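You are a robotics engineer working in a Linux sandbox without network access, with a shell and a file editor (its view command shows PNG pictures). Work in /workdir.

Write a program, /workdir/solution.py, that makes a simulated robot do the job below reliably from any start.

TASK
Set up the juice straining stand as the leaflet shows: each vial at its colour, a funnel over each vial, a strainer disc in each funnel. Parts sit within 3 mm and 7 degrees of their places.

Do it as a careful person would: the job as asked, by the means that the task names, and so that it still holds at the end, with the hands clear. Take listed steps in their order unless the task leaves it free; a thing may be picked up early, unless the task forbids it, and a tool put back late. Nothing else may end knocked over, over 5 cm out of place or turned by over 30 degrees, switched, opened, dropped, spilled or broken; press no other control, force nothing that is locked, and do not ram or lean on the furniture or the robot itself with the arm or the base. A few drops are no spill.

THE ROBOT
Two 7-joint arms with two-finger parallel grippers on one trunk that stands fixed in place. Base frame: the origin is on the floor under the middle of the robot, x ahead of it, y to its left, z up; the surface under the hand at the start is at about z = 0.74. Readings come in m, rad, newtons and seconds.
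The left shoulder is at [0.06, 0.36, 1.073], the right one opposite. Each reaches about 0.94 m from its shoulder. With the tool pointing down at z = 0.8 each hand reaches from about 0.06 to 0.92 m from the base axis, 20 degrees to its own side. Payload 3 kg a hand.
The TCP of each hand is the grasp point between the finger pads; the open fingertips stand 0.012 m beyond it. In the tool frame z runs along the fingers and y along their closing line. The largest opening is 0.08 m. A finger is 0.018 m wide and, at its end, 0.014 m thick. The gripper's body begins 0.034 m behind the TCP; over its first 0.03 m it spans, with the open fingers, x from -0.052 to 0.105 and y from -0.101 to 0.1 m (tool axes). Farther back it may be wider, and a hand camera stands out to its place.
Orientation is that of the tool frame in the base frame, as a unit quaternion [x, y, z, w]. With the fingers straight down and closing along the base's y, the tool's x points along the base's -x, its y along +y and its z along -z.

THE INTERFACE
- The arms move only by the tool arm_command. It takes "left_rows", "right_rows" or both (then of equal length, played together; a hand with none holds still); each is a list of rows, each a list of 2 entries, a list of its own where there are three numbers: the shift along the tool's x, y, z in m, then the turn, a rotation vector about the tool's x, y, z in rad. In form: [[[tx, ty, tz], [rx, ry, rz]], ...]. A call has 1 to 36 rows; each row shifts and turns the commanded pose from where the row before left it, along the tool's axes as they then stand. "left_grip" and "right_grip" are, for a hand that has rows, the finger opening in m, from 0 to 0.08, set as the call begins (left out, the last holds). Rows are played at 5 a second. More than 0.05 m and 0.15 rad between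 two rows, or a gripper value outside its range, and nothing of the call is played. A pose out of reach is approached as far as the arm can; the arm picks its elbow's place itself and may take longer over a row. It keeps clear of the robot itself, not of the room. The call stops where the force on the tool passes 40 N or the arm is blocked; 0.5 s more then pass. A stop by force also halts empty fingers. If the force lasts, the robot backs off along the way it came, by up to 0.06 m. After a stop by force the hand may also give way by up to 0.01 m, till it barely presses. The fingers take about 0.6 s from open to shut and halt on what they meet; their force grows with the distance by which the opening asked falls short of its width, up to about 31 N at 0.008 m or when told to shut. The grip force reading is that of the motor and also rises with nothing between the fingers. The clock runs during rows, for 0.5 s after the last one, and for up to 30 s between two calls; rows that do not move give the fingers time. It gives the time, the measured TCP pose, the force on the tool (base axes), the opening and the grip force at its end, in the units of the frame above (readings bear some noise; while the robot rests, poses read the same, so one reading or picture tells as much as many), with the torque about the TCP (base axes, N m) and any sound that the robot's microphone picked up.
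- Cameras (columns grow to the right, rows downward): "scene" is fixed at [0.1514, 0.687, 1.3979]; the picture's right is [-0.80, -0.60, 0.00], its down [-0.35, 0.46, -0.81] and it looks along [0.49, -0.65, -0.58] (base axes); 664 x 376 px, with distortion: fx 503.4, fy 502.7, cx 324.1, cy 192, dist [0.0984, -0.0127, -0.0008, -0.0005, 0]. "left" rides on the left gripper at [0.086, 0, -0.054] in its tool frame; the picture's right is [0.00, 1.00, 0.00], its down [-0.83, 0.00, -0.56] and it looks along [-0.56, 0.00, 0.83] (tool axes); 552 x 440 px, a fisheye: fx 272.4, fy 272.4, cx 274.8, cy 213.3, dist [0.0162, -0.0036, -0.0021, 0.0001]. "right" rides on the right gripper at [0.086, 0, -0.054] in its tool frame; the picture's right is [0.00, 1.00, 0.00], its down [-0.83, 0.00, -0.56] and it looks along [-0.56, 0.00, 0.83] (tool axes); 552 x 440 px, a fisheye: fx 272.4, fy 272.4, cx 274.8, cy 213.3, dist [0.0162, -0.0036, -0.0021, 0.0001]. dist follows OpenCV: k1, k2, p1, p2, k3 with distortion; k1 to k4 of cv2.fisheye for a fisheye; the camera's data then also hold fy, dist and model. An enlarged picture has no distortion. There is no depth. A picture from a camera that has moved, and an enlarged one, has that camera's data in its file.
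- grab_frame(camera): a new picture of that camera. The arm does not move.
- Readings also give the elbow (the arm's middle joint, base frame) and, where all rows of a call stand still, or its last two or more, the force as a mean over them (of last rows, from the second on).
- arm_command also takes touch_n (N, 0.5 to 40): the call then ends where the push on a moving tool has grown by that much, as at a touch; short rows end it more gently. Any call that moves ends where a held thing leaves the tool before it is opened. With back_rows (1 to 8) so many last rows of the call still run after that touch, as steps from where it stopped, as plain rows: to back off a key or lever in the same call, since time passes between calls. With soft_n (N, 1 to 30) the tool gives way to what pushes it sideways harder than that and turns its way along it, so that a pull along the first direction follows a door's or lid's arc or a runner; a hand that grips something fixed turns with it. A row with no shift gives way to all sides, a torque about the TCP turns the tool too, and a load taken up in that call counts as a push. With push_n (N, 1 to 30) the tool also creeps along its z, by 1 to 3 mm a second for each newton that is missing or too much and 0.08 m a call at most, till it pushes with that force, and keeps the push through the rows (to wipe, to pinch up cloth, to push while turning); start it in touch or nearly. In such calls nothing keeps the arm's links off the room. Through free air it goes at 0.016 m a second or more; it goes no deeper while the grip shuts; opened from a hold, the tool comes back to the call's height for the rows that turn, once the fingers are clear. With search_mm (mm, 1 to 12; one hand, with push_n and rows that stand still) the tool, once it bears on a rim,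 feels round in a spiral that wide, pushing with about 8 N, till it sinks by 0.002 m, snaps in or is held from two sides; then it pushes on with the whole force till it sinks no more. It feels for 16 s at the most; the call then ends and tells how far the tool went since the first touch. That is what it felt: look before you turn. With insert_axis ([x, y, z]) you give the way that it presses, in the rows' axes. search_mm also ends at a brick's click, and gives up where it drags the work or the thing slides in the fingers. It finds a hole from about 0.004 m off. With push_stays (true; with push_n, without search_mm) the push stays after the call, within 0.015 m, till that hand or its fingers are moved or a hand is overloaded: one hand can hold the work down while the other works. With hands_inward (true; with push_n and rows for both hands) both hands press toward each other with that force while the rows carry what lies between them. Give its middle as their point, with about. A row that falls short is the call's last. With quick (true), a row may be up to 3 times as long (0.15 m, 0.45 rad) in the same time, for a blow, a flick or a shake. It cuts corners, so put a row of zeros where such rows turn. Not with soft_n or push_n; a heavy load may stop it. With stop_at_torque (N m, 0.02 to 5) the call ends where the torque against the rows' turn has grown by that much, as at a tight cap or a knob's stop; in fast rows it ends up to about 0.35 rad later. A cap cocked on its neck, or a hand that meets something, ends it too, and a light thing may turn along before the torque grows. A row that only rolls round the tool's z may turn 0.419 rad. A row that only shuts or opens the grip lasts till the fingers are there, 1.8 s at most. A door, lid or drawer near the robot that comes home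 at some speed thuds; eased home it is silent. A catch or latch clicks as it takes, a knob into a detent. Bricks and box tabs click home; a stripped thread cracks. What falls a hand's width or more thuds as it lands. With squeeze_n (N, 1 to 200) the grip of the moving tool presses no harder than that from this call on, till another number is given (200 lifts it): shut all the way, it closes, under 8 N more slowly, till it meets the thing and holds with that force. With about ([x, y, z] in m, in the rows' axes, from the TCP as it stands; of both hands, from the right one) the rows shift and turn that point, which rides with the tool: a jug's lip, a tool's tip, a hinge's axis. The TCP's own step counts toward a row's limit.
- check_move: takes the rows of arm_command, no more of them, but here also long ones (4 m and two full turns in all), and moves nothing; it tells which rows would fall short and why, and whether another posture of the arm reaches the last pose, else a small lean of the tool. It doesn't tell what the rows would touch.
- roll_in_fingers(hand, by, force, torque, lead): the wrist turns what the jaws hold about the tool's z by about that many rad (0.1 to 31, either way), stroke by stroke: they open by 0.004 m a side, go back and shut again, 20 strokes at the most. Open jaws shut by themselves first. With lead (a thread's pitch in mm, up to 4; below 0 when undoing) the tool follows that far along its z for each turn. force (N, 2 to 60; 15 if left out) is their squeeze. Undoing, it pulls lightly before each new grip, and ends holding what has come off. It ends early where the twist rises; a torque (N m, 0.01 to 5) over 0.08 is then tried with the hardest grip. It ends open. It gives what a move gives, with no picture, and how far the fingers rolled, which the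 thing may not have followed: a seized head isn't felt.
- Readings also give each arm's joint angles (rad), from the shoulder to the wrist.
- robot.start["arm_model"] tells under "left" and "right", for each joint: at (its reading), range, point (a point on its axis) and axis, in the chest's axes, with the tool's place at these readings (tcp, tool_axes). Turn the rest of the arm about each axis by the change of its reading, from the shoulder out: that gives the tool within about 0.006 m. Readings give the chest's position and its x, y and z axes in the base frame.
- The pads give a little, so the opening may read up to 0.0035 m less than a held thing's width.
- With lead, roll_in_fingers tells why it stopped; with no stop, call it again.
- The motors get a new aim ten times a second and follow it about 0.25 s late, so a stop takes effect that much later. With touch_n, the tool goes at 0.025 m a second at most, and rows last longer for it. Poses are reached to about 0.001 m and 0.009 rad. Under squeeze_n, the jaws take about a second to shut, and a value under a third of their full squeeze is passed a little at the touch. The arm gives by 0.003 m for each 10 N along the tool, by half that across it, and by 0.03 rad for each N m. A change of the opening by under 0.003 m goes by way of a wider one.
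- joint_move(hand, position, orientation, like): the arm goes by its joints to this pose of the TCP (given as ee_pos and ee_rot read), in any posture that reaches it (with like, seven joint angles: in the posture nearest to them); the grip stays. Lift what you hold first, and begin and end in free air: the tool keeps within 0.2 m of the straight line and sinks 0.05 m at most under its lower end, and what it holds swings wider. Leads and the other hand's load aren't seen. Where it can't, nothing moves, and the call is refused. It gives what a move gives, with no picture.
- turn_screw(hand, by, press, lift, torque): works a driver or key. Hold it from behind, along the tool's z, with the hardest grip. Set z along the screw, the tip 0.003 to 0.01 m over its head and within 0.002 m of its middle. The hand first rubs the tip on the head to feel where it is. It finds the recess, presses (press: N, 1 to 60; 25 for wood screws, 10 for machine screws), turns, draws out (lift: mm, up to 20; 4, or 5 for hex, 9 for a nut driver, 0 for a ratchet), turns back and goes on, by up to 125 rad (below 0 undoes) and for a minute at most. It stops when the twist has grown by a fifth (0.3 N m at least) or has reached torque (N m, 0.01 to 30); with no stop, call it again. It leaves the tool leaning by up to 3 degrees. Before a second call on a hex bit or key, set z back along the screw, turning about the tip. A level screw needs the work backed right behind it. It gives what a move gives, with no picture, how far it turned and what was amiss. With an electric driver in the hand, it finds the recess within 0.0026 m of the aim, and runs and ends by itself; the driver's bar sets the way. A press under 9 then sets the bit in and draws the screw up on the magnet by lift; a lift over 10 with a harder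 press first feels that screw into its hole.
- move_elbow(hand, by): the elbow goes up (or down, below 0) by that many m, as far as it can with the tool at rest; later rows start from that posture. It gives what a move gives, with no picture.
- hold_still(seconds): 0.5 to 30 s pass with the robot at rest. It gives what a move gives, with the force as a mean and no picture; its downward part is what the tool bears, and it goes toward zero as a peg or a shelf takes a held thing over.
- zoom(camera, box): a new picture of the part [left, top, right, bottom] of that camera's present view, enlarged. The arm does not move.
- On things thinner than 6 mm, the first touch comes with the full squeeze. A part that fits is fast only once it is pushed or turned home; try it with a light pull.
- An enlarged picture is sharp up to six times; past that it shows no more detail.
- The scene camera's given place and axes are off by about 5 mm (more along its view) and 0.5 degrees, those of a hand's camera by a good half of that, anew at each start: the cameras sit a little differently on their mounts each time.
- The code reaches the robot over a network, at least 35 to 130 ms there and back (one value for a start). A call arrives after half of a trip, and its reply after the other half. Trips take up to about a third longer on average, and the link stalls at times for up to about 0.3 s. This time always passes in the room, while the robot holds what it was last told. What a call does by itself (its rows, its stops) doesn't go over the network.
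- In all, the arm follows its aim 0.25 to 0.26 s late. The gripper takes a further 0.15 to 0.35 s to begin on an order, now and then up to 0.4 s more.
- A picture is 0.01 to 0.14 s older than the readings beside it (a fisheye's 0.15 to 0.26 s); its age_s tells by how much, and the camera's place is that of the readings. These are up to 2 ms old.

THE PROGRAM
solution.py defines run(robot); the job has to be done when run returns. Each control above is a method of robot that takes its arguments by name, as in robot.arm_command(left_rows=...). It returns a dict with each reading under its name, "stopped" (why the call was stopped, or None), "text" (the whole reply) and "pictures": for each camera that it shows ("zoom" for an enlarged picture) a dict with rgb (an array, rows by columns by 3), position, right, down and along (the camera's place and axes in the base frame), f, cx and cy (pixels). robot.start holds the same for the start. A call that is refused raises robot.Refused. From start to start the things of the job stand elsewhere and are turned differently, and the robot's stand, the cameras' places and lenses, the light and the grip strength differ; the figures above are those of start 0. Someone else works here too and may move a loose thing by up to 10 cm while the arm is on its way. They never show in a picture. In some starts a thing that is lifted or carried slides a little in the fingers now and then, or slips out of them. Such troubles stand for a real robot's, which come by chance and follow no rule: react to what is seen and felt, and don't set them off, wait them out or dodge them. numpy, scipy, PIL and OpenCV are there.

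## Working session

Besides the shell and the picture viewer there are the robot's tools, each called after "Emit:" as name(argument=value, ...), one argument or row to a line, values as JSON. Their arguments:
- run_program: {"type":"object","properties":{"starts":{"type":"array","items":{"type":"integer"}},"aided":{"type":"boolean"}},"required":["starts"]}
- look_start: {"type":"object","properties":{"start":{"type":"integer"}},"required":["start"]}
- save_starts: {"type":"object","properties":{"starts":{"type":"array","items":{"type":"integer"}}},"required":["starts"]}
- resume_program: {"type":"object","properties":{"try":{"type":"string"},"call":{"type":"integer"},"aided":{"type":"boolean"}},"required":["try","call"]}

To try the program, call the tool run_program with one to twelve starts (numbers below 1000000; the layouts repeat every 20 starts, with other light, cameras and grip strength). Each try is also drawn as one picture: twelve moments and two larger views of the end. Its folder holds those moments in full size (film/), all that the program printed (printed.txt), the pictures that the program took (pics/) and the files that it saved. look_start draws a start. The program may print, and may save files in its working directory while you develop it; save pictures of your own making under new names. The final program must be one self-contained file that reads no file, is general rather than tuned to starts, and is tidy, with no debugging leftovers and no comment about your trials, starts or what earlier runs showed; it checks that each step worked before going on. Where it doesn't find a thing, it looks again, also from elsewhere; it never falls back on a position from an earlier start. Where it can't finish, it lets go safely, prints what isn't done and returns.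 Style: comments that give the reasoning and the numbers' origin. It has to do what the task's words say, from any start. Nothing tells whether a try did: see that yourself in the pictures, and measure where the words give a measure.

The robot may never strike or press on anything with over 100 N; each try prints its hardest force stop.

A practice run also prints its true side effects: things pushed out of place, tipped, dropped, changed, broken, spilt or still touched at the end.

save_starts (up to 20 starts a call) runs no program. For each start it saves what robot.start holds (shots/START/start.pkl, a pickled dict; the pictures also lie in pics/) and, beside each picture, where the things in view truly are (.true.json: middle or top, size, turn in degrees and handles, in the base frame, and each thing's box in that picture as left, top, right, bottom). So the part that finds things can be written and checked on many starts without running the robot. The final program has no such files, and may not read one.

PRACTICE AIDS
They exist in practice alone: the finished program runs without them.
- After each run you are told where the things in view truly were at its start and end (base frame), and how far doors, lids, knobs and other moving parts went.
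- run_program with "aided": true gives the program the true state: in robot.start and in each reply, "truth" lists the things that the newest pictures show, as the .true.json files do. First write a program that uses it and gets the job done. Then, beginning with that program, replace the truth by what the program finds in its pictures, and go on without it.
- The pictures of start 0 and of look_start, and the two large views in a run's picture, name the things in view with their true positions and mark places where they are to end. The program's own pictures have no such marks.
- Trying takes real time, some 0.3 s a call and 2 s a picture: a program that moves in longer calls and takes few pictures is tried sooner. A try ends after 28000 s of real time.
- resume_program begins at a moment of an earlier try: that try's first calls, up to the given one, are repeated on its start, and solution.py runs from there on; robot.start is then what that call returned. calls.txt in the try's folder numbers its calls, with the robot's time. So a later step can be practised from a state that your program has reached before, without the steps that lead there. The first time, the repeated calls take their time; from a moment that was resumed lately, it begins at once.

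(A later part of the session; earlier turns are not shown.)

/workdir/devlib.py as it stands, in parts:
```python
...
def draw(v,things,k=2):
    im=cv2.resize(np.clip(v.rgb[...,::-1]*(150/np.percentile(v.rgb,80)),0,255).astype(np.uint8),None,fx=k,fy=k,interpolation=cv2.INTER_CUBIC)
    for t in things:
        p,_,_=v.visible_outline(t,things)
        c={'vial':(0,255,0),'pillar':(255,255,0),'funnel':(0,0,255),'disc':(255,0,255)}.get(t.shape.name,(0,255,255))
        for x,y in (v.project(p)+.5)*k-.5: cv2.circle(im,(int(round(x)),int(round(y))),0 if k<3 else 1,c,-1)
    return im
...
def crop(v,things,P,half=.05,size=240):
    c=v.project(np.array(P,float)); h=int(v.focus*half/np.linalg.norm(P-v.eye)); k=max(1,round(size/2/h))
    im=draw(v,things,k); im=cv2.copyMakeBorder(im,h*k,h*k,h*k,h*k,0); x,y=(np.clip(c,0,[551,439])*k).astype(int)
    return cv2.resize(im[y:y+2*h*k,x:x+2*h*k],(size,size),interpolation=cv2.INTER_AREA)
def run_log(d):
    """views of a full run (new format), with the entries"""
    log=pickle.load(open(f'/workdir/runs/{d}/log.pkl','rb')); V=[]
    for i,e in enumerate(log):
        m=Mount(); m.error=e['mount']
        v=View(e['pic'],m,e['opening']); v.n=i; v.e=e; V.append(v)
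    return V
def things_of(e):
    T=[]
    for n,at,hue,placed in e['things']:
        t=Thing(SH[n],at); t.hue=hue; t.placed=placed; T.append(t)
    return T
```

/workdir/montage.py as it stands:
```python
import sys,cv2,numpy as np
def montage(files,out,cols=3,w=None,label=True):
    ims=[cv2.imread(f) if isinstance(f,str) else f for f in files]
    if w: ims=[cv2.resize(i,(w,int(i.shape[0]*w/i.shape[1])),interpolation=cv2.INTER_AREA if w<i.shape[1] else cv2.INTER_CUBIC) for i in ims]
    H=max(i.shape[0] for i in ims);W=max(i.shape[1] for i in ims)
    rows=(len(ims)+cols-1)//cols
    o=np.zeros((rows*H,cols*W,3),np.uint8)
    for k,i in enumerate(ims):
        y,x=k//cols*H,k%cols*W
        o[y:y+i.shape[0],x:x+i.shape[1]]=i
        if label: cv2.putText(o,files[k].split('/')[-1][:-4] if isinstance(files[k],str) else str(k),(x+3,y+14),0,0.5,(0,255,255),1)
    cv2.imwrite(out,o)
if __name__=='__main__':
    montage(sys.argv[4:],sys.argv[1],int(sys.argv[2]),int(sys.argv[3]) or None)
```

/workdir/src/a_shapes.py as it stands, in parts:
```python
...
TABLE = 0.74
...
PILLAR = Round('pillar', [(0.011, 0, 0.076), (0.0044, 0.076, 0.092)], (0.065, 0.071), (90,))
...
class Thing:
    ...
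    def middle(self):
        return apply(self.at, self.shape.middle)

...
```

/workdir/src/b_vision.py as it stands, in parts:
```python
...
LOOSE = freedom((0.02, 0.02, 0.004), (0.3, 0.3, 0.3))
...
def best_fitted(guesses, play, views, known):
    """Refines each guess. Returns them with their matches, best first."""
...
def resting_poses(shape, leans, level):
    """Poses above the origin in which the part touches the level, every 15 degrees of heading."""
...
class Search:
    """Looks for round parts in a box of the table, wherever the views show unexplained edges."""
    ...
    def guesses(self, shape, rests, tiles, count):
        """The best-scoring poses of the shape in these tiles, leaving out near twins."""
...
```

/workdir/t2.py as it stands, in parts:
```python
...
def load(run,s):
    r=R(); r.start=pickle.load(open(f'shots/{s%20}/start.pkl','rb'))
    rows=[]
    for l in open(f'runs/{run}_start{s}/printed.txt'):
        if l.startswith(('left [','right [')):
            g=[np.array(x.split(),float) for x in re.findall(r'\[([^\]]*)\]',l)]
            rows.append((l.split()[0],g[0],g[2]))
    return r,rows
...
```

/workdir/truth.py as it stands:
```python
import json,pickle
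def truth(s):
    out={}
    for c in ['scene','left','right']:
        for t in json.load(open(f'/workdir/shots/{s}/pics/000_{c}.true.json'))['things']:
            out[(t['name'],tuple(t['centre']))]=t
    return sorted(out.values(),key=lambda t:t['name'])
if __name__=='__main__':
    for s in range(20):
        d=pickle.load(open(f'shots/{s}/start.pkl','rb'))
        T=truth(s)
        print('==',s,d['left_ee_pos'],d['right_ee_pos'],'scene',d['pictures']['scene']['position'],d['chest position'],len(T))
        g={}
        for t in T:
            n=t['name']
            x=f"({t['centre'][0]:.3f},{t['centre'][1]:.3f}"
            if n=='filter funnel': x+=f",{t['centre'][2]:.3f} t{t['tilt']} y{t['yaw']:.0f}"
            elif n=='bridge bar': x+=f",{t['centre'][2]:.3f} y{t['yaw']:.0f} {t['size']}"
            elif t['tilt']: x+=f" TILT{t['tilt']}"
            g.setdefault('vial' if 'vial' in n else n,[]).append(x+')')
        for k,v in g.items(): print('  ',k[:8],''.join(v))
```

View /workdir/view/a.png

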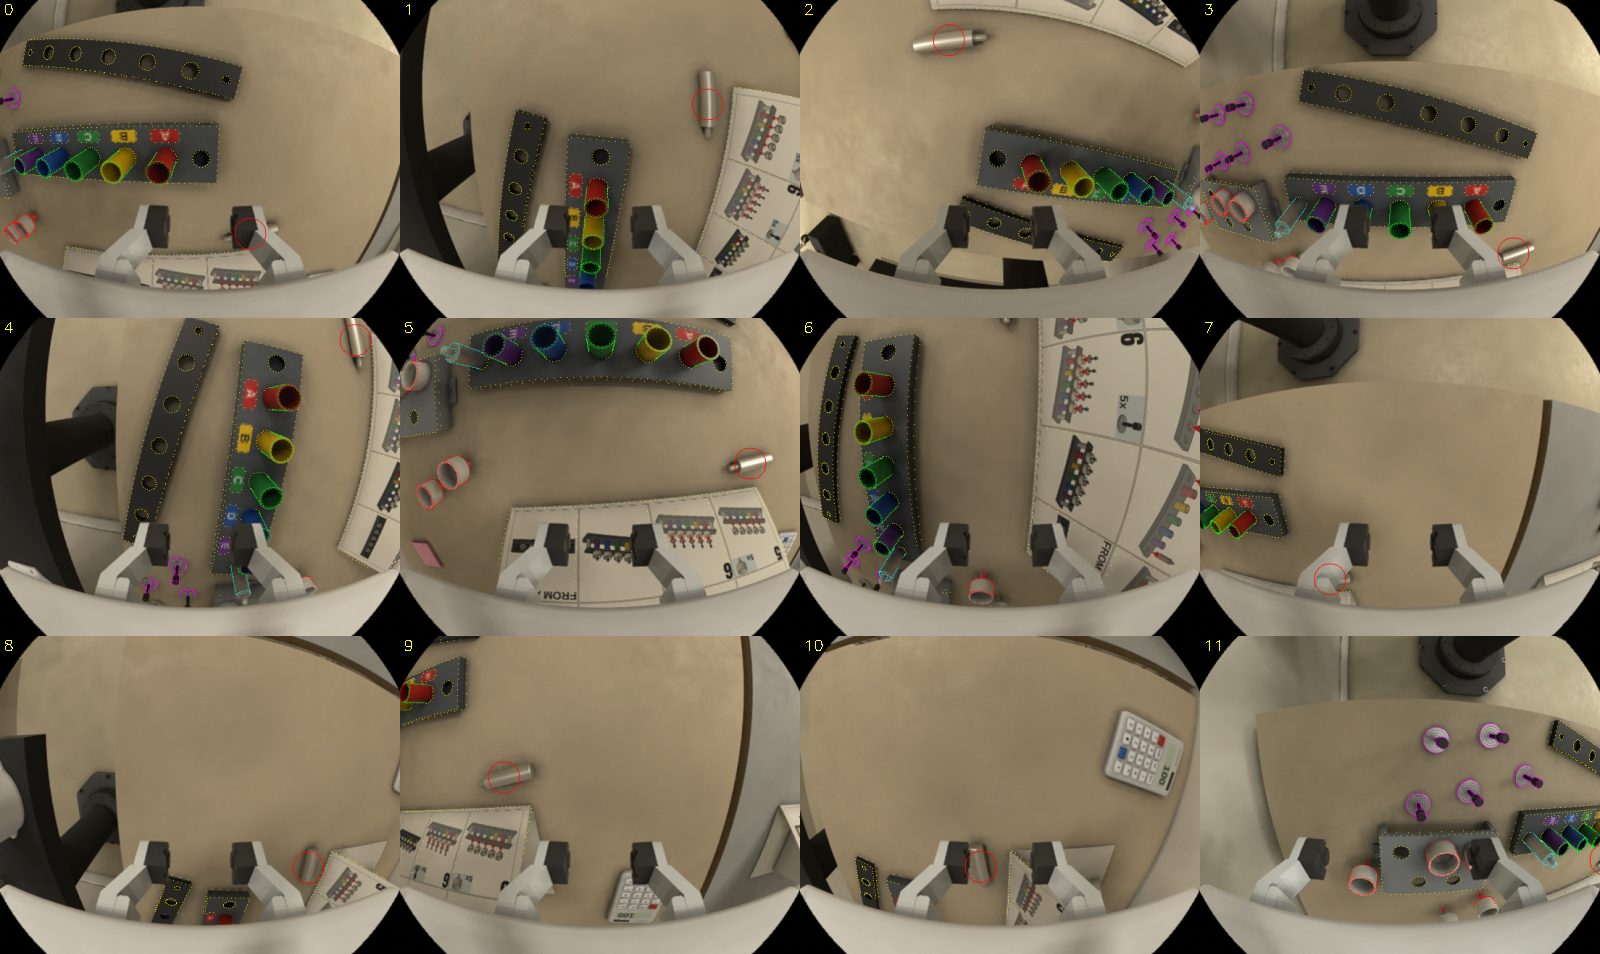

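```bash
cd /workdir; cat > t12.py <<'EOF'
from devlib import *
V=run_log('011_start25')
P=np.array([.70,.295,.751])
for views in (V[35:38],V[35:42]):
    T=things_of(views[-1].e)
    base=T[0]; low,high=base.middle[:2] + (-0.21, -0.58), base.middle[:2] + (0.36, 0.62)
    t=time.time(); S=Search(views,low,high,TABLE,T); print(len(S.tiles),time.time()-t)
    print([i for i,(tile,_) in enumerate(S.tiles) if np.linalg.norm(tile[:2]-P[:2])<.022])
    print(np.array([tile[:2] for tile,_ in S.tiles[:30]]).T)
    near=[x for x in S.tiles if np.linalg.norm(x[0][:2]-P[:2])<.05]
    t=time.time(); g=S.guesses(PILLAR,resting_poses(PILLAR,PILLAR.leans,TABLE),near,10); print(time.time()-t)
    t=time.time()
    for th,sc in best_fitted(g,LOOSE,views,T): print(th.middle,th.axis,round(sc,2))
    print(time.time()-t)
EOF
export OMP_NUM_THREADS=1 OPENBLAS_NUM_THREADS=1; python t12.py; for s in 24 27; do echo == $s; grep -v '^ *[0-9.]* \(refit\|above\|at pick\)' runs/011_start$s/printed.txt | grep -v '^      ' | cut -c1-150 | grep -v 'felt' ; done | head -150
```

```text
186 0.4008615016937256
[15, 36]
[[ 0.709  0.349  0.709  0.349  0.529  0.349  0.469  0.469  0.679  0.469  0.349  0.439  0.409  0.349  0.589  0.709  0.349  0.469  0.589  0.679  0.349  0.469  0.349  0.619  0.499  0.499  0.379  0.499
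   0.709  0.349]
 [-0.14   0.52   0.25   0.16   0.22   0.19  -0.11  -0.29  -0.14   0.25   0.1   -0.26  -0.08   0.22   0.22   0.28   0.55  -0.23  -0.14   0.34   0.04  -0.32   0.13  -0.14   0.25   0.22   0.55  -0.29
  -0.11   0.07 ]]
1.3940320014953613
[0.701 0.295 0.75 ] [ 0.197 -0.98   0.   ] 0.59
[0.754 0.284 0.755] [ 0.139 -0.99  -0.012] 0.43
[0.693 0.292 0.748] [ 0.408 -0.913  0.027] 0.32
[0.753 0.264 0.75 ] [-0.053 -0.993  0.109] 0.31
[0.688 0.309 0.753] [-0.337  0.936  0.103] 0.31
[0.7   0.295 0.748] [-0.068  0.994  0.08 ] 0.29
[0.692 0.295 0.747] [ 0.093 -0.993 -0.07 ] 0.29
[0.692 0.294 0.75 ] [-0.091  0.983  0.162] 0.28
[0.701 0.279 0.747] [ 0.089 -0.993 -0.074] 0.25
[0.703 0.296 0.753] [ 0.464 -0.884  0.054] 0.24
1.3265624046325684
203 0.8919391632080078
[5, 28]
[[ 0.709  0.889  0.709  0.889  0.349  0.709  0.679  0.889  0.589  0.349  0.499  0.529  0.589  0.529  0.409  0.889  0.349  0.349  0.349  0.349  0.499  0.679  0.469  0.349  0.379  0.709  0.349  0.889
   0.709  0.739]
 [-0.14   0.52   0.25   0.49   0.52   0.28   0.34   0.55   0.22   0.07  -0.26   0.22  -0.14  -0.14  -0.08  -0.41   0.04   0.16   0.1    0.55  -0.29  -0.14   0.25  -0.02   0.55   0.34   0.13  -0.35
   0.31   0.31 ]]
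2.1993794441223145
[0.756 0.268 0.749] [-0.071  0.997 -0.02 ] 0.43
[0.755 0.284 0.754] [ 0.132 -0.991  0.025] 0.41
[0.695 0.294 0.75 ] [ 0.329 -0.944 -0.019] 0.4
[0.691 0.292 0.751] [-0.264  0.962  0.07 ] 0.37
[0.689 0.31  0.751] [-0.32   0.946  0.041] 0.35
[0.692 0.293 0.749] [ 0.412 -0.911  0.026] 0.34
[0.753 0.269 0.751] [-0.022 -0.998  0.059] 0.3
[0.69  0.294 0.749] [ 0.125 -0.992 -0.01 ] 0.3
[0.695 0.286 0.748] [-0.52   0.854  0.018] 0.26
[0.684 0.307 0.75 ] [-0.441  0.898 -0.005] 0.26
1.8543808460235596
== 24
  45.3 survey views [0, 1, 2, 3, 4, 5, 6, 7, 8, 9, 10, 11, 12, 13] base [0.6094 0.0508 0.761 ] lack [] rack True leaflet True
  81.4 plan vial [0.674 0.446 0.771] lean 0 left cost 0.4 gap 12 0/0>-0/0 to [0.609 0.051 0.748] draw (0.0 0.0 0.0) q [ 0.18 -0.39 -0.26  2.13 -0.1   
  98.9 held vial view 15 sc 0.77 of 12 slip (-0.5 -0.1 -0.5) [0.4 0.  0. ] w 0.0278
 111.0 placed vial (0.2 -1.0 -0.0) view 16 base [0.6091 0.0503 0.761 ]
 111.0 plan vial [0.711 0.315 0.771] lean 0 left cost 0.2 gap 12 -0/0>0/0 to [ 0.609 -0.062  0.748] draw (0.0 0.0 0.0) q [ 0.64  0.56 -0.14  1.89  0.1
 128.8 held vial view 18 sc 0.74 of 12 slip (-0.1 -0.0 -0.6) [-0.  -0.4 -0. ] w 0.027
 140.3 placed vial (0.0 -0.5 -0.0) view 19 base [0.6089 0.0505 0.761 ]
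 140.3 plan vial [0.75  0.204 0.771] lean 0 left cost 0.3 gap 12 -45/-0>-45/0 to [0.609 0.107 0.748] draw (0.0 0.0 0.0) q [ 0.72  0.72 -0.08  1.61  0.
 156.0 held vial view 21 sc 0.75 of 12 slip (-0.2 -0.1 -0.4) [-0.1 -0.1 -0. ] w 0.0278
 181.9 searched (-1.1 1.3 0.2) 37 mrad F [-1.8, -0.6, 6.8] w 0.0278 
 185.5 placed vial (0.3 0.1 -0.0) view 22 base [0.6089 0.0502 0.761 ]
 185.5 plan vial [0.61  0.299 0.771] lean 0 left cost 0.2 gap 12 -30/0>-45/0 to [ 0.609 -0.006  0.748] draw (0.0 0.0 0.0) q [ 0.4   0.5   0.03  2.01 -
 200.8 held vial view 24 sc 0.75 of 12 slip (-0.2 -0.1 -0.3) [ 0.1 -0.5  0. ] w 0.0277
 212.8 placed vial (-0.6 -0.4 -0.0) view 25 base [0.609  0.0504 0.7611]
 212.8 plan vial [0.54  0.351 0.771] lean 0 left cost 0.3 gap 11 -60/0>-60/0 to [0.609 0.162 0.748] draw (0.0 0.0 0.0) q [ 0.52  0.63  0.08  1.77 -0.0
 229.3 held vial view 27 sc 0.73 of 12 slip (-0.3 -0.2 -0.4) [ 0.1 -0.5  0. ] w 0.027
 241.3 placed vial (0.1 0.2 0.0) view 28 base [0.6087 0.0502 0.7611]
 241.3 plan pillar [0.542 0.281 0.786] lean 0 left cost 0.3 gap 12 -30/0>-60/0 to [ 0.609 -0.108  0.748] draw (0.0 0.0 0.0) q [ 0.24  0.45  0.1   2.09
 258.6 held pillar view 30 sc 0.58 of 12 slip (0.1 -0.1 -0.8) [-0.4 -0.4  0. ] w 0.0212
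 270.6 placed pillar (-0.2 -1.6 -0.0) view 31 base [0.6092 0.0509 0.7611]
 270.6 plan pillar [0.496 0.279 0.786] lean 0 left cost 0.3 gap 12 -60/0>-60/0 to [0.61  0.209 0.748] draw (0.0 0.0 0.0) q [ 0.54  0.79  0.21  1.44 -0
 285.3 held pillar view 33 sc 0.67 of 12 slip (0.0 -0.1 -0.7) [ 0.1 -0.4  0. ] w 0.0214
 297.6 placed pillar (-0.2 -0.2 0.0) view 34 base [0.6087 0.0495 0.7611]
 297.6 plan bar [0.472 0.071 0.752] lean 0 left cost 0.2 gap 12 -93/0>-90/0 to [0.609 0.049 0.836] draw (0.0 0.0 0.0) q [ 0.12  0.39  0.15  2.15 -0.11
 311.0 held bar view 36 sc 0.86 of 12 slip (-0.3 -0.1 -0.5) [ 0.  -0.   0.1] w 0.0439
 323.9 placed bar (-0.3 -1.0 0.0) view 37 base [0.6087 0.0495 0.7611]
 339.4 plan funnel [ 0.67  -0.241  0.778] lean 0 right cost 0.8 gap 12 15/-10>30/-10 to [0.609 0.16  0.808] draw (0.0 0.0 0.0) q [ 0.31 -0.41 -0.36  2
 357.9 held funnel view 39 sc 0.68 of 12 slip (0.1 0.2 0.1) [-0.1 -0.4 -0. ] w 0.0412
 372.5 placed funnel (0.9 -0.4 0.0) view 40 base [0.6087 0.0495 0.7611]
 372.5 plan funnel [ 0.61  -0.213  0.778] lean 0 right cost 0.6 gap 12 60/0>60/0 to [0.608 0.106 0.808] draw (0.0 0.0 0.0) q [ 0.89  0.76 -0.15  1.41 
 394.7 held funnel view 42 sc 0.72 of 12 slip (0.4 0.1 -0.1) [-0.  -1.1  0. ] w 0.0417
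 405.9 placed funnel (-0.3 -0.8 0.0) view 43 base [0.6087 0.0495 0.7611]
 405.9 plan funnel [ 0.61  -0.27   0.778] lean 0 right cost 0.6 gap 12 60/0>60/0 to [0.609 0.049 0.808] draw (0.0 0.0 0.0) q [ 0.68  0.71  0.03  1.44 
 426.2 held funnel view 45 sc 0.69 of 12 slip (-0.3 0.2 12.5) [-0.  11.7  0. ] w 0.0408
 429.2 held funnel view 46 sc 0.67 of 12 slip (-0.1 -0.0 0.1) [ 0. -0. -0.] w 0.0408
 442.2 searched (0.1 0.5 -1.4) 0 mrad F [1.0, 1.0, -0.1] w 0.0408 stopped in row 5 (right hand): it sank and bears again, or is held from two sides; t
 445.2 placed funnel (-0.9 -1.1 -0.0) view 47 base [0.6087 0.0495 0.7611]
 445.2 plan funnel [ 0.769 -0.345  0.761] lean 90 right cost 8.9 gap 7 -38/15>135/-75 to [ 0.608 -0.007  0.808] draw (0.0 0.0 2.0) q [ 0.55  0.5   0.0
Trying again: the right hand did not arrive: stopped in row 12 (right hand): the held thing left the tool; the commanded pose is now the measured one.
 463.5 trouble the right hand did not arrive: stopped in row 12 (right hand): the held thing left the tool; the commanded pose is now the measured one
 479.8 stock views [49, 50, 51] base [0.6092 0.0505 0.7611] lack [] rack True leaflet True
 479.8 plan funnel [ 0.759 -0.361  0.758] lean 58 right cost 3.0 gap 12 161/13>135/-45 to [ 0.609 -0.006  0.808] draw (0.0 0.0 2.0) q [-0.22  0.65  0.
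 512.5 held funnel view 53 sc 0.61 of 12 slip (1.0 0.2 -0.8) [ 1.   0.6 -1.2] w 0.0416
 526.9 placed funnel (0.2 -2.2 -0.0) view 54 base [0.6092 0.0505 0.7611]
 526.9 plan funnel [ 0.608 -0.378  0.768] lean 0 right cost 0.6 gap 12 90/0>90/0 to [ 0.609 -0.063  0.808] draw (0.0 0.0 0.0) q [-0.06  0.8   0.57  1.
 544.6 held funnel view 56 sc 0.75 of 12 slip (0.0 0.2 -0.1) [-0.1 -0.5  0. ] w 0.0422
 558.8 placed funnel (-0.4 -0.5 0.0) view 57 base [0.6092 0.0505 0.7611]
 558.8 plan disc [ 0.504 -0.157  0.763] lean 0 right cost 1.2 gap 12 75/-0>75/-0 to [0.61  0.161 0.84 ] draw (0.0 0.0 0.0) q [ 0.2   0.46  0.31  1.92 
 578.0 held disc view 59 sc 0.80 of 12 slip (1.5 0.1 0.3) [ 0.2 -1.8  0. ] w 0.0118
 590.8 placed disc (-0.3 1.2 0.0) view 60 base [0.6092 0.0505 0.7611]
 590.8 plan disc [ 0.505 -0.227  0.763] lean 0 right cost 1.0 gap 12 75/-0>75/-0 to [0.609 0.104 0.84 ] draw (0.0 0.0 0.0) q [ 0.56  0.86  0.32  1.15 
 612.2 held disc view 62 sc 0.74 of 12 slip (1.6 -0.0 -1.0) [-0.3 -0.6 -0. ] w 0.0115
 625.3 placed disc (-0.3 -1.7 0.0) view 63 base [0.6092 0.0505 0.7611]
 625.3 plan disc [ 0.539 -0.286  0.762] lean 0 right cost 1.0 gap 12 75/-0>75/-0 to [0.608 0.048 0.84 ] draw (0.0 0.0 0.0) q [ 0.45  0.7   0.33  1.44 
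 646.2 held disc view 65 sc 0.78 of 12 slip (1.4 0.1 0.8) [-0.2 -2.1 -0. ] w 0.0117
 659.4 placed disc (-0.8 -1.8 -0.0) view 66 base [0.6092 0.0505 0.7611]
 659.4 plan disc [ 0.479 -0.304  0.762] lean 0 right cost 1.0 gap 12 75/-0>75/-0 to [ 0.609 -0.009  0.84 ] draw (0.0 0.0 0.0) q [ 0.38  0.6   0.33  1.
 678.1 held disc view 68 sc 0.75 of 12 slip (1.3 0.0 -1.3) [-0.2 -0.1 -0. ] w 0.0119
 691.2 placed disc (0.5 0.2 -0.0) view 69 base [0.6092 0.0505 0.7611]
 691.2 plan disc [ 0.483 -0.373  0.762] lean 0 right cost 1.0 gap 12 75/-0>75/-0 to [ 0.608 -0.063  0.84 ] draw (0.0 0.0 0.0) q [ 0.28  0.49  0.33  1.
 709.2 held disc view 71 sc 0.75 of 12 slip (1.3 -0.1 0.6) [-0.1 -2.1  0.1] w 0.012
 722.7 placed disc (-0.3 -0.7 0.0) view 72 base [0.6092 0.0505 0.7611]
The stand is set up.
 729.8 end
== 27
  39.6 survey views [0, 1, 2, 3, 4, 5, 6, 7, 8, 9, 10, 11] base [0.6085 0.1004 0.761 ] lack [] rack True leaflet True
  39.6 plan bar [0.5   0.107 0.752] lean 0 right cost 0.6 gap 12 92/-0>90/-0 to [0.469 0.14  0.752] draw (0.0 0.0 0.0) q [ 0.48  0.35 -0.19  1.94  0.3
Trying again: there is no free way for the bar.
  81.7 trouble there is no free way for the bar
 102.3 stock views [13, 14, 15] base [0.6085 0.1005 0.761 ] lack [] rack True leaflet True
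 102.3 plan bar [0.502 0.108 0.752] lean 0 right cost 0.4 gap 11 92/0>90/-0 to [0.468 0.141 0.752] draw (0.0 0.0 0.0) q [ 0.5   0.46  0.35  1.89 -0.56
Trying again: there is no free way for the bar.
 119.0 trouble there is no free way for the bar
 139.5 stock views [17, 18, 19] base [0.6084 0.1005 0.761 ] lack [] rack True leaflet True
 139.5 plan bar [0.501 0.108 0.752] lean 0 right cost 0.3 gap 11 92/0>90/-0 to [0.468 0.141 0.752] draw (0.0 0.0 0.0) q [ 0.49  0.46  0.36  1.89 -0.56
 158.0 held bar view 21 sc 0.84 of 12 slip (0.4 0.4 0.3) [ 0.2 -0.5 -0. ] w 0.0438
 168.5 placed bar (1.2 0.2 -0.0) view 22 base [0.6075 0.1001 0.761 ]
 188.3 plan vial [0.668 0.468 0.771] lean 0 left cost 0.4 gap 12 0/0>0/0 to [ 0.608 -0.012  0.748] draw (0.0 0.0 0.0) q [ 0.13 -0.38 -0.23  2.12 -0.09
 206.9 held vial view 24 sc 0.77 of 12 slip (-1.3 -0.1 0.1) [-0.2 -0.3  0. ] w 0.0273
 219.2 placed vial (-0.9 0.6 -0.0) view 25 base [0.6086 0.1    0.761 ]
 219.2 plan vial [0.672 0.326 0.771] lean 0 left cost 0.3 gap 12 0/-0>-0/0 to [0.609 0.156 0.748] draw (0.0 0.0 0.0) q [ 0.67  0.62 -0.08  1.77  0.08 
 235.7 held vial view 27 sc 0.77 of 12 slip (-0.9 -0.1 -0.3) [-0.3 -0.5 -0. ] w 0.0277
 248.1 placed vial (0.7 -0.1 0.0) view 28 base [0.6086 0.0996 0.761 ]
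 248.1 plan vial [0.585 0.372 0.771] lean 0 left cost 0.3 gap 12 -45/0>-45/0 to [0.609 0.044 0.748] draw (0.0 0.0 0.0) q [ 0.47  0.46 -0.12  2.08  0.1
 265.3 held vial view 30 sc 0.75 of 12 slip (-0.5 -0.2 -0.3) [ 0.3 -0.6 -0. ] w 0.0274
 278.1 placed vial (0.3 0.4 -0.0) view 31 base [0.6085 0.1    0.761 ]
 278.1 plan vial [0.723 0.507 0.771] lean 0 left cost 0.4 gap 12 -45/0>-45/0 to [0.609 0.212 0.748] draw (0.0 0.0 0.0) q [ 0.45  0.56  0.08  1.89 -0.0
 296.3 held vial view 33 sc 0.79 of 12 slip (-0.2 -0.2 -0.4) [ 0.4 -0.2  0. ] w 0.0274
 322.1 searched (0.6 1.3 -0.6) 39 mrad F [-1.5, -6.1, 6.1] w 0.0273 
 325.3 placed vial (-0.2 0.4 -0.0) view 34 base [0.6082 0.0996 0.761 ]
 325.3 plan vial [0.505 0.448 0.771] lean 0 left cost 0.3 gap 12 -45/-10>-45/-10 to [0.608 0.1   0.748] draw (0.0 0.0 0.0) q [ 0.2   0.42  0.05  2.15 
 342.7 held vial view 36 sc 0.75 of 12 slip (-1.1 -0.2 0.0) [ 0.1  0.2 -0. ] w 0.0272
 354.5 placed vial (-0.5 0.5 -0.0) view 37 base [0.6086 0.0997 0.761 ]
 354.5 plan pillar [0.469 0.35  0.786] lean 0 left cost 0.3 gap 12 -90/-0>-90/-0 to [ 0.608 -0.058  0.748] draw (0.0 0.0 0.0) q [ 0.21  0.48  0.22  2.
 373.8 held pillar view 39 sc 0.61 of 12 slip (0.1 -0.1 -0.6) [-0.3 -0.5 -0. ] w 0.0216
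 385.9 placed pillar (0.3 -0.1 -0.0) view 40 base [0.6085 0.0996 0.761 ]
 385.9 plan pillar [0.536 0.395 0.786] lean 0 left cost 0.4 gap 12 -90/-0>-90/-0 to [0.609 0.258 0.748] draw (0.0 0.0 0.0) q [ 0.34  0.72  0.38  1.62 
 400.9 held pillar view 42 sc 0.79 of 12 slip (0.9 -0.1 -0.8) [ 0.4 -0.7  0. ] w 0.0214
 411.1 searched (-0.4 -0.9 0.8) 2 mrad F [-0.8, -0.6, 0.0] w 0.0214 stopped in row 5 (left hand): it sank and bears again, or is held from two sides; 
 414.2 placed pillar (-0.5 -0.3 0.0) view 43 base [0.608  0.0993 0.761 ]
 414.2 plan bar [0.469 0.14  0.752] lean 0 left cost 0.2 gap 12 -90/-0>-90/-0 to [0.608 0.099 0.836] draw (0.0 0.0 0.0) q [-0.14  0.37  0.32  2.19 -0.
 428.9 held bar view 45 sc 0.87 of 12 slip (0.2 -0.1 -0.3) [ 0.1 -0.  -0.2] w 0.0439
 441.7 placed bar (-0.0 -0.5 0.0) view 46 base [0.6082 0.0993 0.761 ]
 441.7 plan funnel [ 0.61  -0.165  0.778] lean 0 left cost 0.8 gap 12 120/10>120/10 to [0.609 0.211 0.808] draw (0.0 0.0 0.0) q [ 0.05  0.47  0.4   1.
 465.8 held funnel view 48 sc 0.80 of 12 slip (1.3 -0.1 -0.6) [ 0.8 -0.2  0.1] w 0.0415
 479.9 placed funnel (-1.0 0.2 0.0) view 49 base [0.6082 0.0993 0.761 ]
 502.3 plan funnel [ 0.609 -0.276  0.778] lean 0 right cost 0.8 gap 12 60/-10>60/-10 to [0.609 0.156 0.808] draw (0.0 0.0 0.0) q [ 0.1  -0.38 -0.11  2
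 520.6 held funnel view 51 sc 0.70 of 12 slip (-0.1 0.2 -0.2) [-0.2 -0.4  0.1] w 0.0413
 534.5 placed funnel (0.4 -0.8 0.0) view 52 base [0.6082 0.0993 0.761 ]
 534.5 plan funnel [ 0.67  -0.191  0.778] lean 0 right cost 0.5 gap 12 59/0>60/0 to [0.609 0.1   0.808] draw (0.0 0.0 0.0) q [ 0.76  0.74 -0.02  1.45 
 554.2 held funnel view 54 sc 0.69 of 12 slip (0.1 0.3 -0.3) [ 0.  -0.6  0. ] w 0.0416
 569.2 placed funnel (0.3 -0.5 0.0) view 55 base [0.6082 0.0993 0.761 ]
 569.2 plan funnel [ 0.61  -0.219  0.778] lean 0 right cost 0.5 gap 12 60/0>60/0 to [0.608 0.044 0.808] draw (0.0 0.0 0.0) q [ 0.71  0.7  -0.02  1.47 
 590.4 held funnel view 57 sc 0.72 of 12 slip (0.2 0.3 -0.1) [ 0.2 -1.3 -0. ] w 0.0412
 604.3 placed funnel (0.6 -0.9 0.0) view 58 base [0.6082 0.0993 0.761 ]
 604.3 plan funnel [ 0.864 -0.228  0.768] lean 0 right cost 1.7 gap 12 15/-20>60/-20 to [ 0.608 -0.012  0.808] draw (0.0 0.0 0.0) q [ 0.64  0.6  -0.01
 622.0 held funnel view 60 sc 0.72 of 12 slip (-1.1 0.3 0.5) [-0.2  0.2  0.1] w 0.0419
 636.6 placed funnel (-0.4 -0.4 -0.0) view 61 base [0.6082 0.0993 0.761 ]
 650.5 plan disc [ 0.52  -0.141  0.763] lean 0 left cost 1.3 gap 12 0/0>-0/0 to [0.608 0.212 0.84 ] draw (0.0 0.0 0.0) q [ 0.   -0.37 -0.11  2.12 -0.0
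 672.0 held disc view 63 sc 0.73 of 12 slip (-0.4 -0.2 0.2) [ 0.1 -1.5 -0. ] w 0.0115
 685.8 placed disc (-0.8 0.2 -0.0) view 64 base [0.6082 0.0993 0.761 ]
 685.8 plan disc [ 0.45  -0.227  0.762] lean 0 left cost 1.1 gap 12 -0/0>-0/0 to [0.609 0.155 0.84 ] draw (0.0 0.0 0.0) q [-0.02  0.27  0.29  2.12 -0.
 708.6 held disc view 66 sc 0.70 of 12 slip (-0.2 -0.2 -0.2) [-0.1 -1.7 -0. ] w 0.0121
 722.5 placed disc (0.7 -0.1 -0.0) view 67 base [0.6082 0.0993 0.761 ]
 732.9 plan disc [ 0.498 -0.394  0.762] lean 0 right cost 1.0 gap 12 0/0>-0/0 to [0.609 0.099 0.84 ] draw (0.0 0.0 0.0) q [-0.21 -0.38  0.15  2.13  0.
 750.5 held disc view 69 sc 0.71 of 12 slip (-0.7 0.5 0.6) [ 0.3 -1.8 -0. ] w 0.0119
 763.2 searched (1.6 0.0 0.3) 7 mrad F [-0.8, 0.0, 0.2] w 0.0116 stopped in row 5 (right hand): it sank and bears again, or is held from two sides; th
 766.3 placed disc (-1.0 0.1 -0.0) view 70 base [0.6082 0.0993 0.761 ]
 766.3 plan disc [ 0.537 -0.251  0.762] lean 0 right cost 1.0 gap 12 -0/0>-1/-0 to [0.609 0.043 0.84 ] draw (0.0 0.0 0.0) q [ 0.41  0.71  0.37  1.44 -
 784.8 held disc view 72 sc 0.74 of 12 slip (-0.5 0.2 0.6) [ 0.1 -1.4  0. ] w 0.0115
 798.3 placed disc (-1.2 0.2 -0.0) view 73 base [0.6082 0.0993 0.761 ]
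 798.3 plan disc [ 0.529 -0.326  0.762] lean 0 right cost 1.0 gap 12 -0/0>-0/-0 to [ 0.608 -0.013  0.84 ] draw (0.0 0.0 0.0) q [ 0.32  0.59  0.36  1.6
 815.9 held disc view 75 sc 0.76 of 12 slip (-0.4 0.3 0.1) [-0.5 -1.5  0. ] w 0.0119
 829.6 placed disc (-0.9 -0.4 -0.0) view 76 base [0.6082 0.0993 0.761 ]
The stand is set up.
 837.1 end
```

```bash
cd /workdir; for s in 24 27; do grep -B3 'searched' runs/011_start$s/printed.txt | cut -c1-330; done; grep -h felt runs/011_start2[47]/printed.txt | cut -c1-90 | head -50
```

```text
 156.0 refit base [0.609 0.051 0.761] (0.1 -0.2 0.0) sc 0.77 sh 0.75 [21]  d 0.18
 161.7 above (-0.1 -0.9 -0.8) 8 mrad F [0.2, 0.3, -0.4] w 0.0278 
 164.5 felt (0.4 0.4 3.7) 4 mrad F [0.7, -3.3, -1.4] w 0.0278 stopped in row 11 (left hand): the force
 181.9 searched (-1.1 1.3 0.2) 37 mrad F [-1.8, -0.6, 6.8] w 0.0278 
--
 429.2 refit bar [0.609 0.05  0.836] (0.1 -0.2 -0.0) sc 0.73 sh 0.50 [46] placed d 0.15
 435.0 above (0.2 -0.1 0.6) 6 mrad F [0.1, 0.3, 0.4] w 0.0408 
 439.3 felt (-0.5 0.2 9.1) 2 mrad F [0.5, 0.6, 1.5] w 0.0408 stopped in row 19 (right hand): the forc
 442.2 searched (0.1 0.5 -1.4) 0 mrad F [1.0, 1.0, -0.1] w 0.0408 stopped in row 5 (right hand): it sank and bears again, or is held from two sides; the commanded pose is now the measured one
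 296.3 refit base [0.609 0.1   0.761] (-0.2 -0.2 -0.0) sc 0.78 sh 0.65 [33]  d 0.22
 302.0 above (-0.4 0.0 -1.2) 2 mrad F [-0.3, -0.3, 0.0] w 0.0274 
 303.7 felt (-0.4 0.2 11.7) 1 mrad F [1.4, -0.4, 0.6] w 0.0274 stopped in row 6 (left hand): the force 
 322.1 searched (0.6 1.3 -0.6) 39 mrad F [-1.5, -6.1, 6.1] w 0.0273 
--
 400.9 refit base [0.608 0.1   0.761] (-0.4 -0.0 0.0) sc 0.78 sh 0.38 [42]  d 0.28
 406.6 above (-0.8 -0.7 0.3) 3 mrad F [-0.3, 0.0, -1.4] w 0.0214 
 408.3 felt (-0.9 -0.4 12.7) 8 mrad F [0.2, 0.1, -1.4] w 0.0214 stopped in row 5 (left hand): the force 
 411.1 searched (-0.4 -0.9 0.8) 2 mrad F [-0.8, -0.6, 0.0] w 0.0214 stopped in row 5 (left hand): it sank and bears again, or is held from two sides; the commanded pose is now the measured one
--
 750.5 refit funnel [0.609 0.099 0.836] (0.2 0.0 -0.0) sc 0.85 sh 0.79 [69] placed d 0.17
 756.3 above (-0.6 -0.2 0.1) 2 mrad F [0.6, 0.4, 0.3] w 0.0119 
 758.1 felt (-0.7 -1.6 23.0) 2 mrad F [0.0, 0.2, -0.7] w 0.0116 stopped in row 6 (right hand): the force
 763.2 searched (1.6 0.0 0.3) 7 mrad F [-0.8, 0.0, 0.2] w 0.0116 stopped in row 5 (right hand): it sank and bears again, or is held from two sides; the commanded pose is now the measured one
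 108.1 felt (0.9 -0.7 0.8) 6 mrad F [0.6, 0.2, 0.8] w 0.0278 stopped in row 14 (left hand)
 137.4 felt (0.0 -0.3 0.8) 1 mrad F [-0.9, 0.7, 0.2] w 0.027 stopped in row 13 (left hand)
 164.5 felt (0.4 0.4 3.7) 4 mrad F [0.7, -3.3, -1.4] w 0.0278 stopped in row 11 (left hand
 209.6 felt (-1.0 -0.2 1.4) 3 mrad F [0.8, 0.3, -0.3] w 0.0277 stopped in row 13 (left han
 238.4 felt (0.4 0.3 0.9) 0 mrad F [-0.6, 0.3, 1.1] w 0.027 stopped in row 14 (left hand):
 267.7 felt (-0.4 -0.5 1.3) 2 mrad F [0.4, -0.4, -0.8] w 0.0212 stopped in row 14 (left ha
 294.1 felt (-0.2 0.1 1.3) 2 mrad F [0.2, -0.3, 0.4] w 0.0214 stopped in row 13 (left hand
 320.4 felt (0.3 -1.1 1.1) 5 mrad F [0.1, 0.7, -2.1] w 0.0439 stopped in row 15 (left hand
 369.3 felt (1.5 0.2 -0.3) 6 mrad F [0.1, 0.3, -0.3] w 0.0412 stopped in row 25 (right han
 403.0 felt (-0.2 -0.2 0.1) 2 mrad F [-0.4, 0.3, 0.1] w 0.0417 stopped in row 23 (right ha
 439.3 felt (-0.5 0.2 9.1) 2 mrad F [0.5, 0.6, 1.5] w 0.0408 stopped in row 19 (right hand
 523.7 felt (-0.8 -1.0 -0.7) 9 mrad F [0.0, 0.8, 0.8] w 0.0416 stopped in row 24 (right ha
 555.6 felt (0.9 0.2 0.2) 6 mrad F [1.0, -0.6, 1.1] w 0.0422 stopped in row 24 (right hand
 587.9 felt (-0.0 0.6 0.4) 1 mrad F [-0.4, 0.0, 1.7] w 0.0118 stopped in row 21 (right han
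 622.4 felt (0.5 -0.5 1.4) 10 mrad F [0.1, 0.8, 0.2] w 0.0117 stopped in row 21 (right han
 656.5 felt (0.0 0.3 -0.2) 7 mrad F [-0.4, -0.2, 0.3] w 0.0117 stopped in row 22 (right ha
 688.3 felt (1.1 0.2 1.6) 3 mrad F [-0.4, -0.1, 0.2] w 0.0119 stopped in row 20 (right han
 719.5 felt (-0.3 1.1 0.1) 5 mrad F [-0.7, -1.3, 1.3] w 0.012 stopped in row 22 (right han
 165.4 felt (0.6 0.2 -0.0) 2 mrad F [-0.3, 0.7, -2.5] w 0.0438 stopped in row 5 (right han
 215.9 felt (-0.1 0.9 0.5) 4 mrad F [-0.6, 0.4, -0.9] w 0.0273 stopped in row 14 (left han
 245.1 felt (1.3 -0.2 0.3) 1 mrad F [0.0, 1.1, 0.4] w 0.0277 stopped in row 15 (left hand)
 274.5 felt (0.6 0.1 0.2) 4 mrad F [0.8, 0.0, 0.2] w 0.0274 stopped in row 15 (left hand):
 303.7 felt (-0.4 0.2 11.7) 1 mrad F [1.4, -0.4, 0.6] w 0.0274 stopped in row 6 (left hand
 351.7 felt (0.3 0.0 0.5) 6 mrad F [0.1, -0.8, -0.1] w 0.0272 stopped in row 14 (left hand
 382.8 felt (0.2 -0.9 0.5) 6 mrad F [0.7, -0.7, -0.1] w 0.0216 stopped in row 13 (left han
 408.3 felt (-0.9 -0.4 12.7) 8 mrad F [0.2, 0.1, -1.4] w 0.0214 stopped in row 5 (left han
 438.6 felt (-0.1 -0.7 0.5) 6 mrad F [0.1, 0.6, -2.1] w 0.0439 stopped in row 16 (left han
 476.8 felt (-1.1 0.3 0.5) 2 mrad F [0.4, 0.0, -0.2] w 0.0415 stopped in row 23 (left hand
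 531.4 felt (1.2 -0.3 0.0) 8 mrad F [0.3, 0.3, 0.3] w 0.0413 stopped in row 22 (right hand
 566.1 felt (0.6 0.1 -0.3) 1 mrad F [-0.6, 0.7, -0.2] w 0.0416 stopped in row 26 (right ha
 601.2 felt (1.2 -0.2 0.2) 3 mrad F [-1.1, -0.2, -0.4] w 0.0412 stopped in row 24 (right h
 633.6 felt (-0.7 1.0 -0.4) 5 mrad F [-0.1, -0.3, 0.4] w 0.0419 stopped in row 25 (right h
 682.7 felt (0.5 0.6 0.5) 8 mrad F [-0.2, -0.4, -0.3] w 0.0115 stopped in row 22 (left han
 719.2 felt (0.4 -0.5 1.0) 4 mrad F [-1.0, 0.7, 1.6] w 0.0121 stopped in row 21 (left hand
 758.1 felt (-0.7 -1.6 23.0) 2 mrad F [0.0, 0.2, -0.7] w 0.0116 stopped in row 6 (right ha
 795.1 felt (-0.5 -0.7 -0.1) 4 mrad F [-0.1, -0.6, 1.1] w 0.0115 stopped in row 21 (right 
 826.5 felt (1.5 -0.0 0.1) 4 mrad F [0.0, 0.3, 0.1] w 0.0119 stopped in row 22 (right hand
```

```bash
cd /workdir; cat truth.py; python - <<'EOF'
import json,glob
f=sorted(glob.glob('/workdir/shots/4/pics/*.true.json')); print(f)
for g in f[:3]:
    d=json.load(open(g))
    d=d if isinstance(d,list) else d.get('things',d)
    for t in d:
        if 'funnel' in t['name'] or 'bar' in t['name']: print(t)
EOF
cat runs/011_start25/pics/147_left.json | head -40; ls runs/011_start25/pics | grep -c true; df -h /workdir | tail -1; nproc; free -g
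```

```text
import json,pickle
def truth(s):
    out={}
    for c in ['scene','left','right']:
        for t in json.load(open(f'/workdir/shots/{s}/pics/000_{c}.true.json'))['things']:
            out[(t['name'],tuple(t['centre']))]=t
    return sorted(out.values(),key=lambda t:t['name'])
if __name__=='__main__':
    for s in range(20):
        d=pickle.load(open(f'shots/{s}/start.pkl','rb'))
        T=truth(s)
        print('==',s,d['left_ee_pos'],d['right_ee_pos'],'scene',d['pictures']['scene']['position'],d['chest position'],len(T))
        g={}
        for t in T:
            n=t['name']
            x=f"({t['centre'][0]:.3f},{t['centre'][1]:.3f}"
            if n=='filter funnel': x+=f",{t['centre'][2]:.3f} t{t['tilt']} y{t['yaw']:.0f}"
            elif n=='bridge bar': x+=f",{t['centre'][2]:.3f} y{t['yaw']:.0f} {t['size']}"
            elif t['tilt']: x+=f" TILT{t['tilt']}"
            g.setdefault('vial' if 'vial' in n else n,[]).append(x+')')
        for k,v in g.items(): print('  ',k[:8],''.join(v))
['/workdir/shots/4/pics/000_left.true.json', '/workdir/shots/4/pics/000_right.true.json', '/workdir/shots/4/pics/000_scene.true.json']
{'name': 'bridge bar', 'centre': [0.472, 0.071, 0.746], 'size': [0.348, 0.044, 0.012], 'yaw': -93.0, 'tilt': 0, 'foot_top_z': [0.74, 0.752], 'box': [47, 41, 292, 117]}
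{'name': 'filter funnel', 'centre': [0.61, -0.214, 0.778], 'size': [0.043, 0.042, 0.056], 'yaw': -90.0, 'tilt': 0, 'foot_top_z': [0.75, 0.806], 'box': [13, 173, 39, 204]}
{'name': 'filter funnel', 'centre': [0.61, -0.27, 0.778], 'size': [0.043, 0.042, 0.056], 'yaw': -90.0, 'tilt': 0, 'foot_top_z': [0.75, 0.806], 'box': [-2, 176, 18, 204]}
{'name': 'filter funnel', 'centre': [0.608, -0.378, 0.768], 'size': [0.043, 0.042, 0.056], 'yaw': 132.0, 'tilt': 0, 'foot_top_z': [0.74, 0.796], 'box': [-23, 176, -3, 202]}
{'name': 'filter funnel', 'centre': [0.67, -0.242, 0.778], 'size': [0.043, 0.042, 0.056], 'yaw': -90.0, 'tilt': 0, 'foot_top_z': [0.75, 0.806], 'box': [18, 204, 41, 231]}
{'name': 'bridge bar', 'centre': [0.472, 0.071, 0.746], 'size': [0.348, 0.044, 0.012], 'yaw': -93.0, 'tilt': 0, 'foot_top_z': [0.74, 0.752], 'box': [426, 80, 573, 157]}
{'name': 'filter funnel', 'centre': [0.61, -0.214, 0.778], 'size': [0.043, 0.042, 0.056], 'yaw': -90.0, 'tilt': 0, 'foot_top_z': [0.75, 0.806], 'box': [335, 191, 371, 230]}
{'name': 'filter funnel', 'centre': [0.61, -0.27, 0.778], 'size': [0.043, 0.042, 0.056], 'yaw': -90.0, 'tilt': 0, 'foot_top_z': [0.75, 0.806], 'box': [293, 190, 328, 230]}
{'name': 'filter funnel', 'centre': [0.608, -0.378, 0.768], 'size': [0.043, 0.042, 0.056], 'yaw': 132.0, 'tilt': 0, 'foot_top_z': [0.74, 0.796], 'box': [207, 185, 243, 224]}
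{'name': 'filter funnel', 'centre': [0.67, -0.242, 0.778], 'size': [0.043, 0.042, 0.056], 'yaw': -90.0, 'tilt': 0, 'foot_top_z': [0.75, 0.806], 'box': [310, 228, 344, 264]}
{'name': 'bridge bar', 'centre': [0.472, 0.071, 0.746], 'size': [0.348, 0.044, 0.012], 'yaw': -93.0, 'tilt': 0, 'foot_top_z': [0.74, 0.752], 'box': [297, 231, 459, 323]}
{'name': 'filter funnel', 'centre': [0.61, -0.214, 0.778], 'size': [0.043, 0.042, 0.056], 'yaw': -90.0, 'tilt': 0, 'foot_top_z': [0.75, 0.806], 'box': [428, 160, 448, 180]}
{'name': 'filter funnel', 'centre': [0.61, -0.27, 0.778], 'size': [0.043, 0.042, 0.056], 'yaw': -90.0, 'tilt': 0, 'foot_top_z': [0.75, 0.806], 'box': [445, 152, 465, 172]}
{'name': 'filter funnel', 'centre': [0.608, -0.378, 0.768], 'size': [0.043, 0.042, 0.056], 'yaw': 132.0, 'tilt': 0, 'foot_top_z': [0.74, 0.796], 'box': [476, 142, 496, 161]}
{'name': 'filter funnel', 'centre': [0.67, -0.242, 0.778], 'size': [0.043, 0.042, 0.056], 'yaw': -90.0, 'tilt': 0, 'foot_top_z': [0.75, 0.806], 'box': [417, 146, 437, 164]}
{"position": [0.6199, 0.1094, 0.9026], "right": [0.7032, -0.711, 0.0044], "down": [-0.5945, -0.5846, 0.552], "along": [-0.3899, -0.3907, -0.8338], "f": 272.4, "cx": 274.8, "cy": 213.3, "fy": 272.4, "dist": [0.0162, -0.0036, -0.0021, 0.0001], "model": "fisheye", "age_s": 0.189}0
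/dev/vda        252G  2.1G   80G   3% /
2
               total        used        free      shared  buff/cache   available
Mem:               3           0           3           0           0           3
Swap:              0           0           0
```

```bash
cd /workdir; cat > t13.py <<'EOF'
from devlib import *
V=run_log('011_start25')
P=np.array([0.678,0.2978,0.7528])
ims=[crop(v,[],P,.05,400) for v in V[22:26]]
P=np.array([.70,.295,.751])
ims+=[crop(v,[],P,.07,400) for v in (V[36],V[37],V[40],V[44])]
for v in V[26:28]: ims.append(cv2.resize(draw(v,[],1)[40:440,76:476],(400,400)))
V=run_log('011_start24')
P=np.array([0.759,-0.361,0.758])
ims+=[crop(v,[],P,.05,400) for v in (V[50],V[52])]
montage(ims,'view/a.png',4,400)
EOF
export OMP_NUM_THREADS=1 OPENBLAS_NUM_THREADS=1; python t13.py
```

```text
(no output)
```

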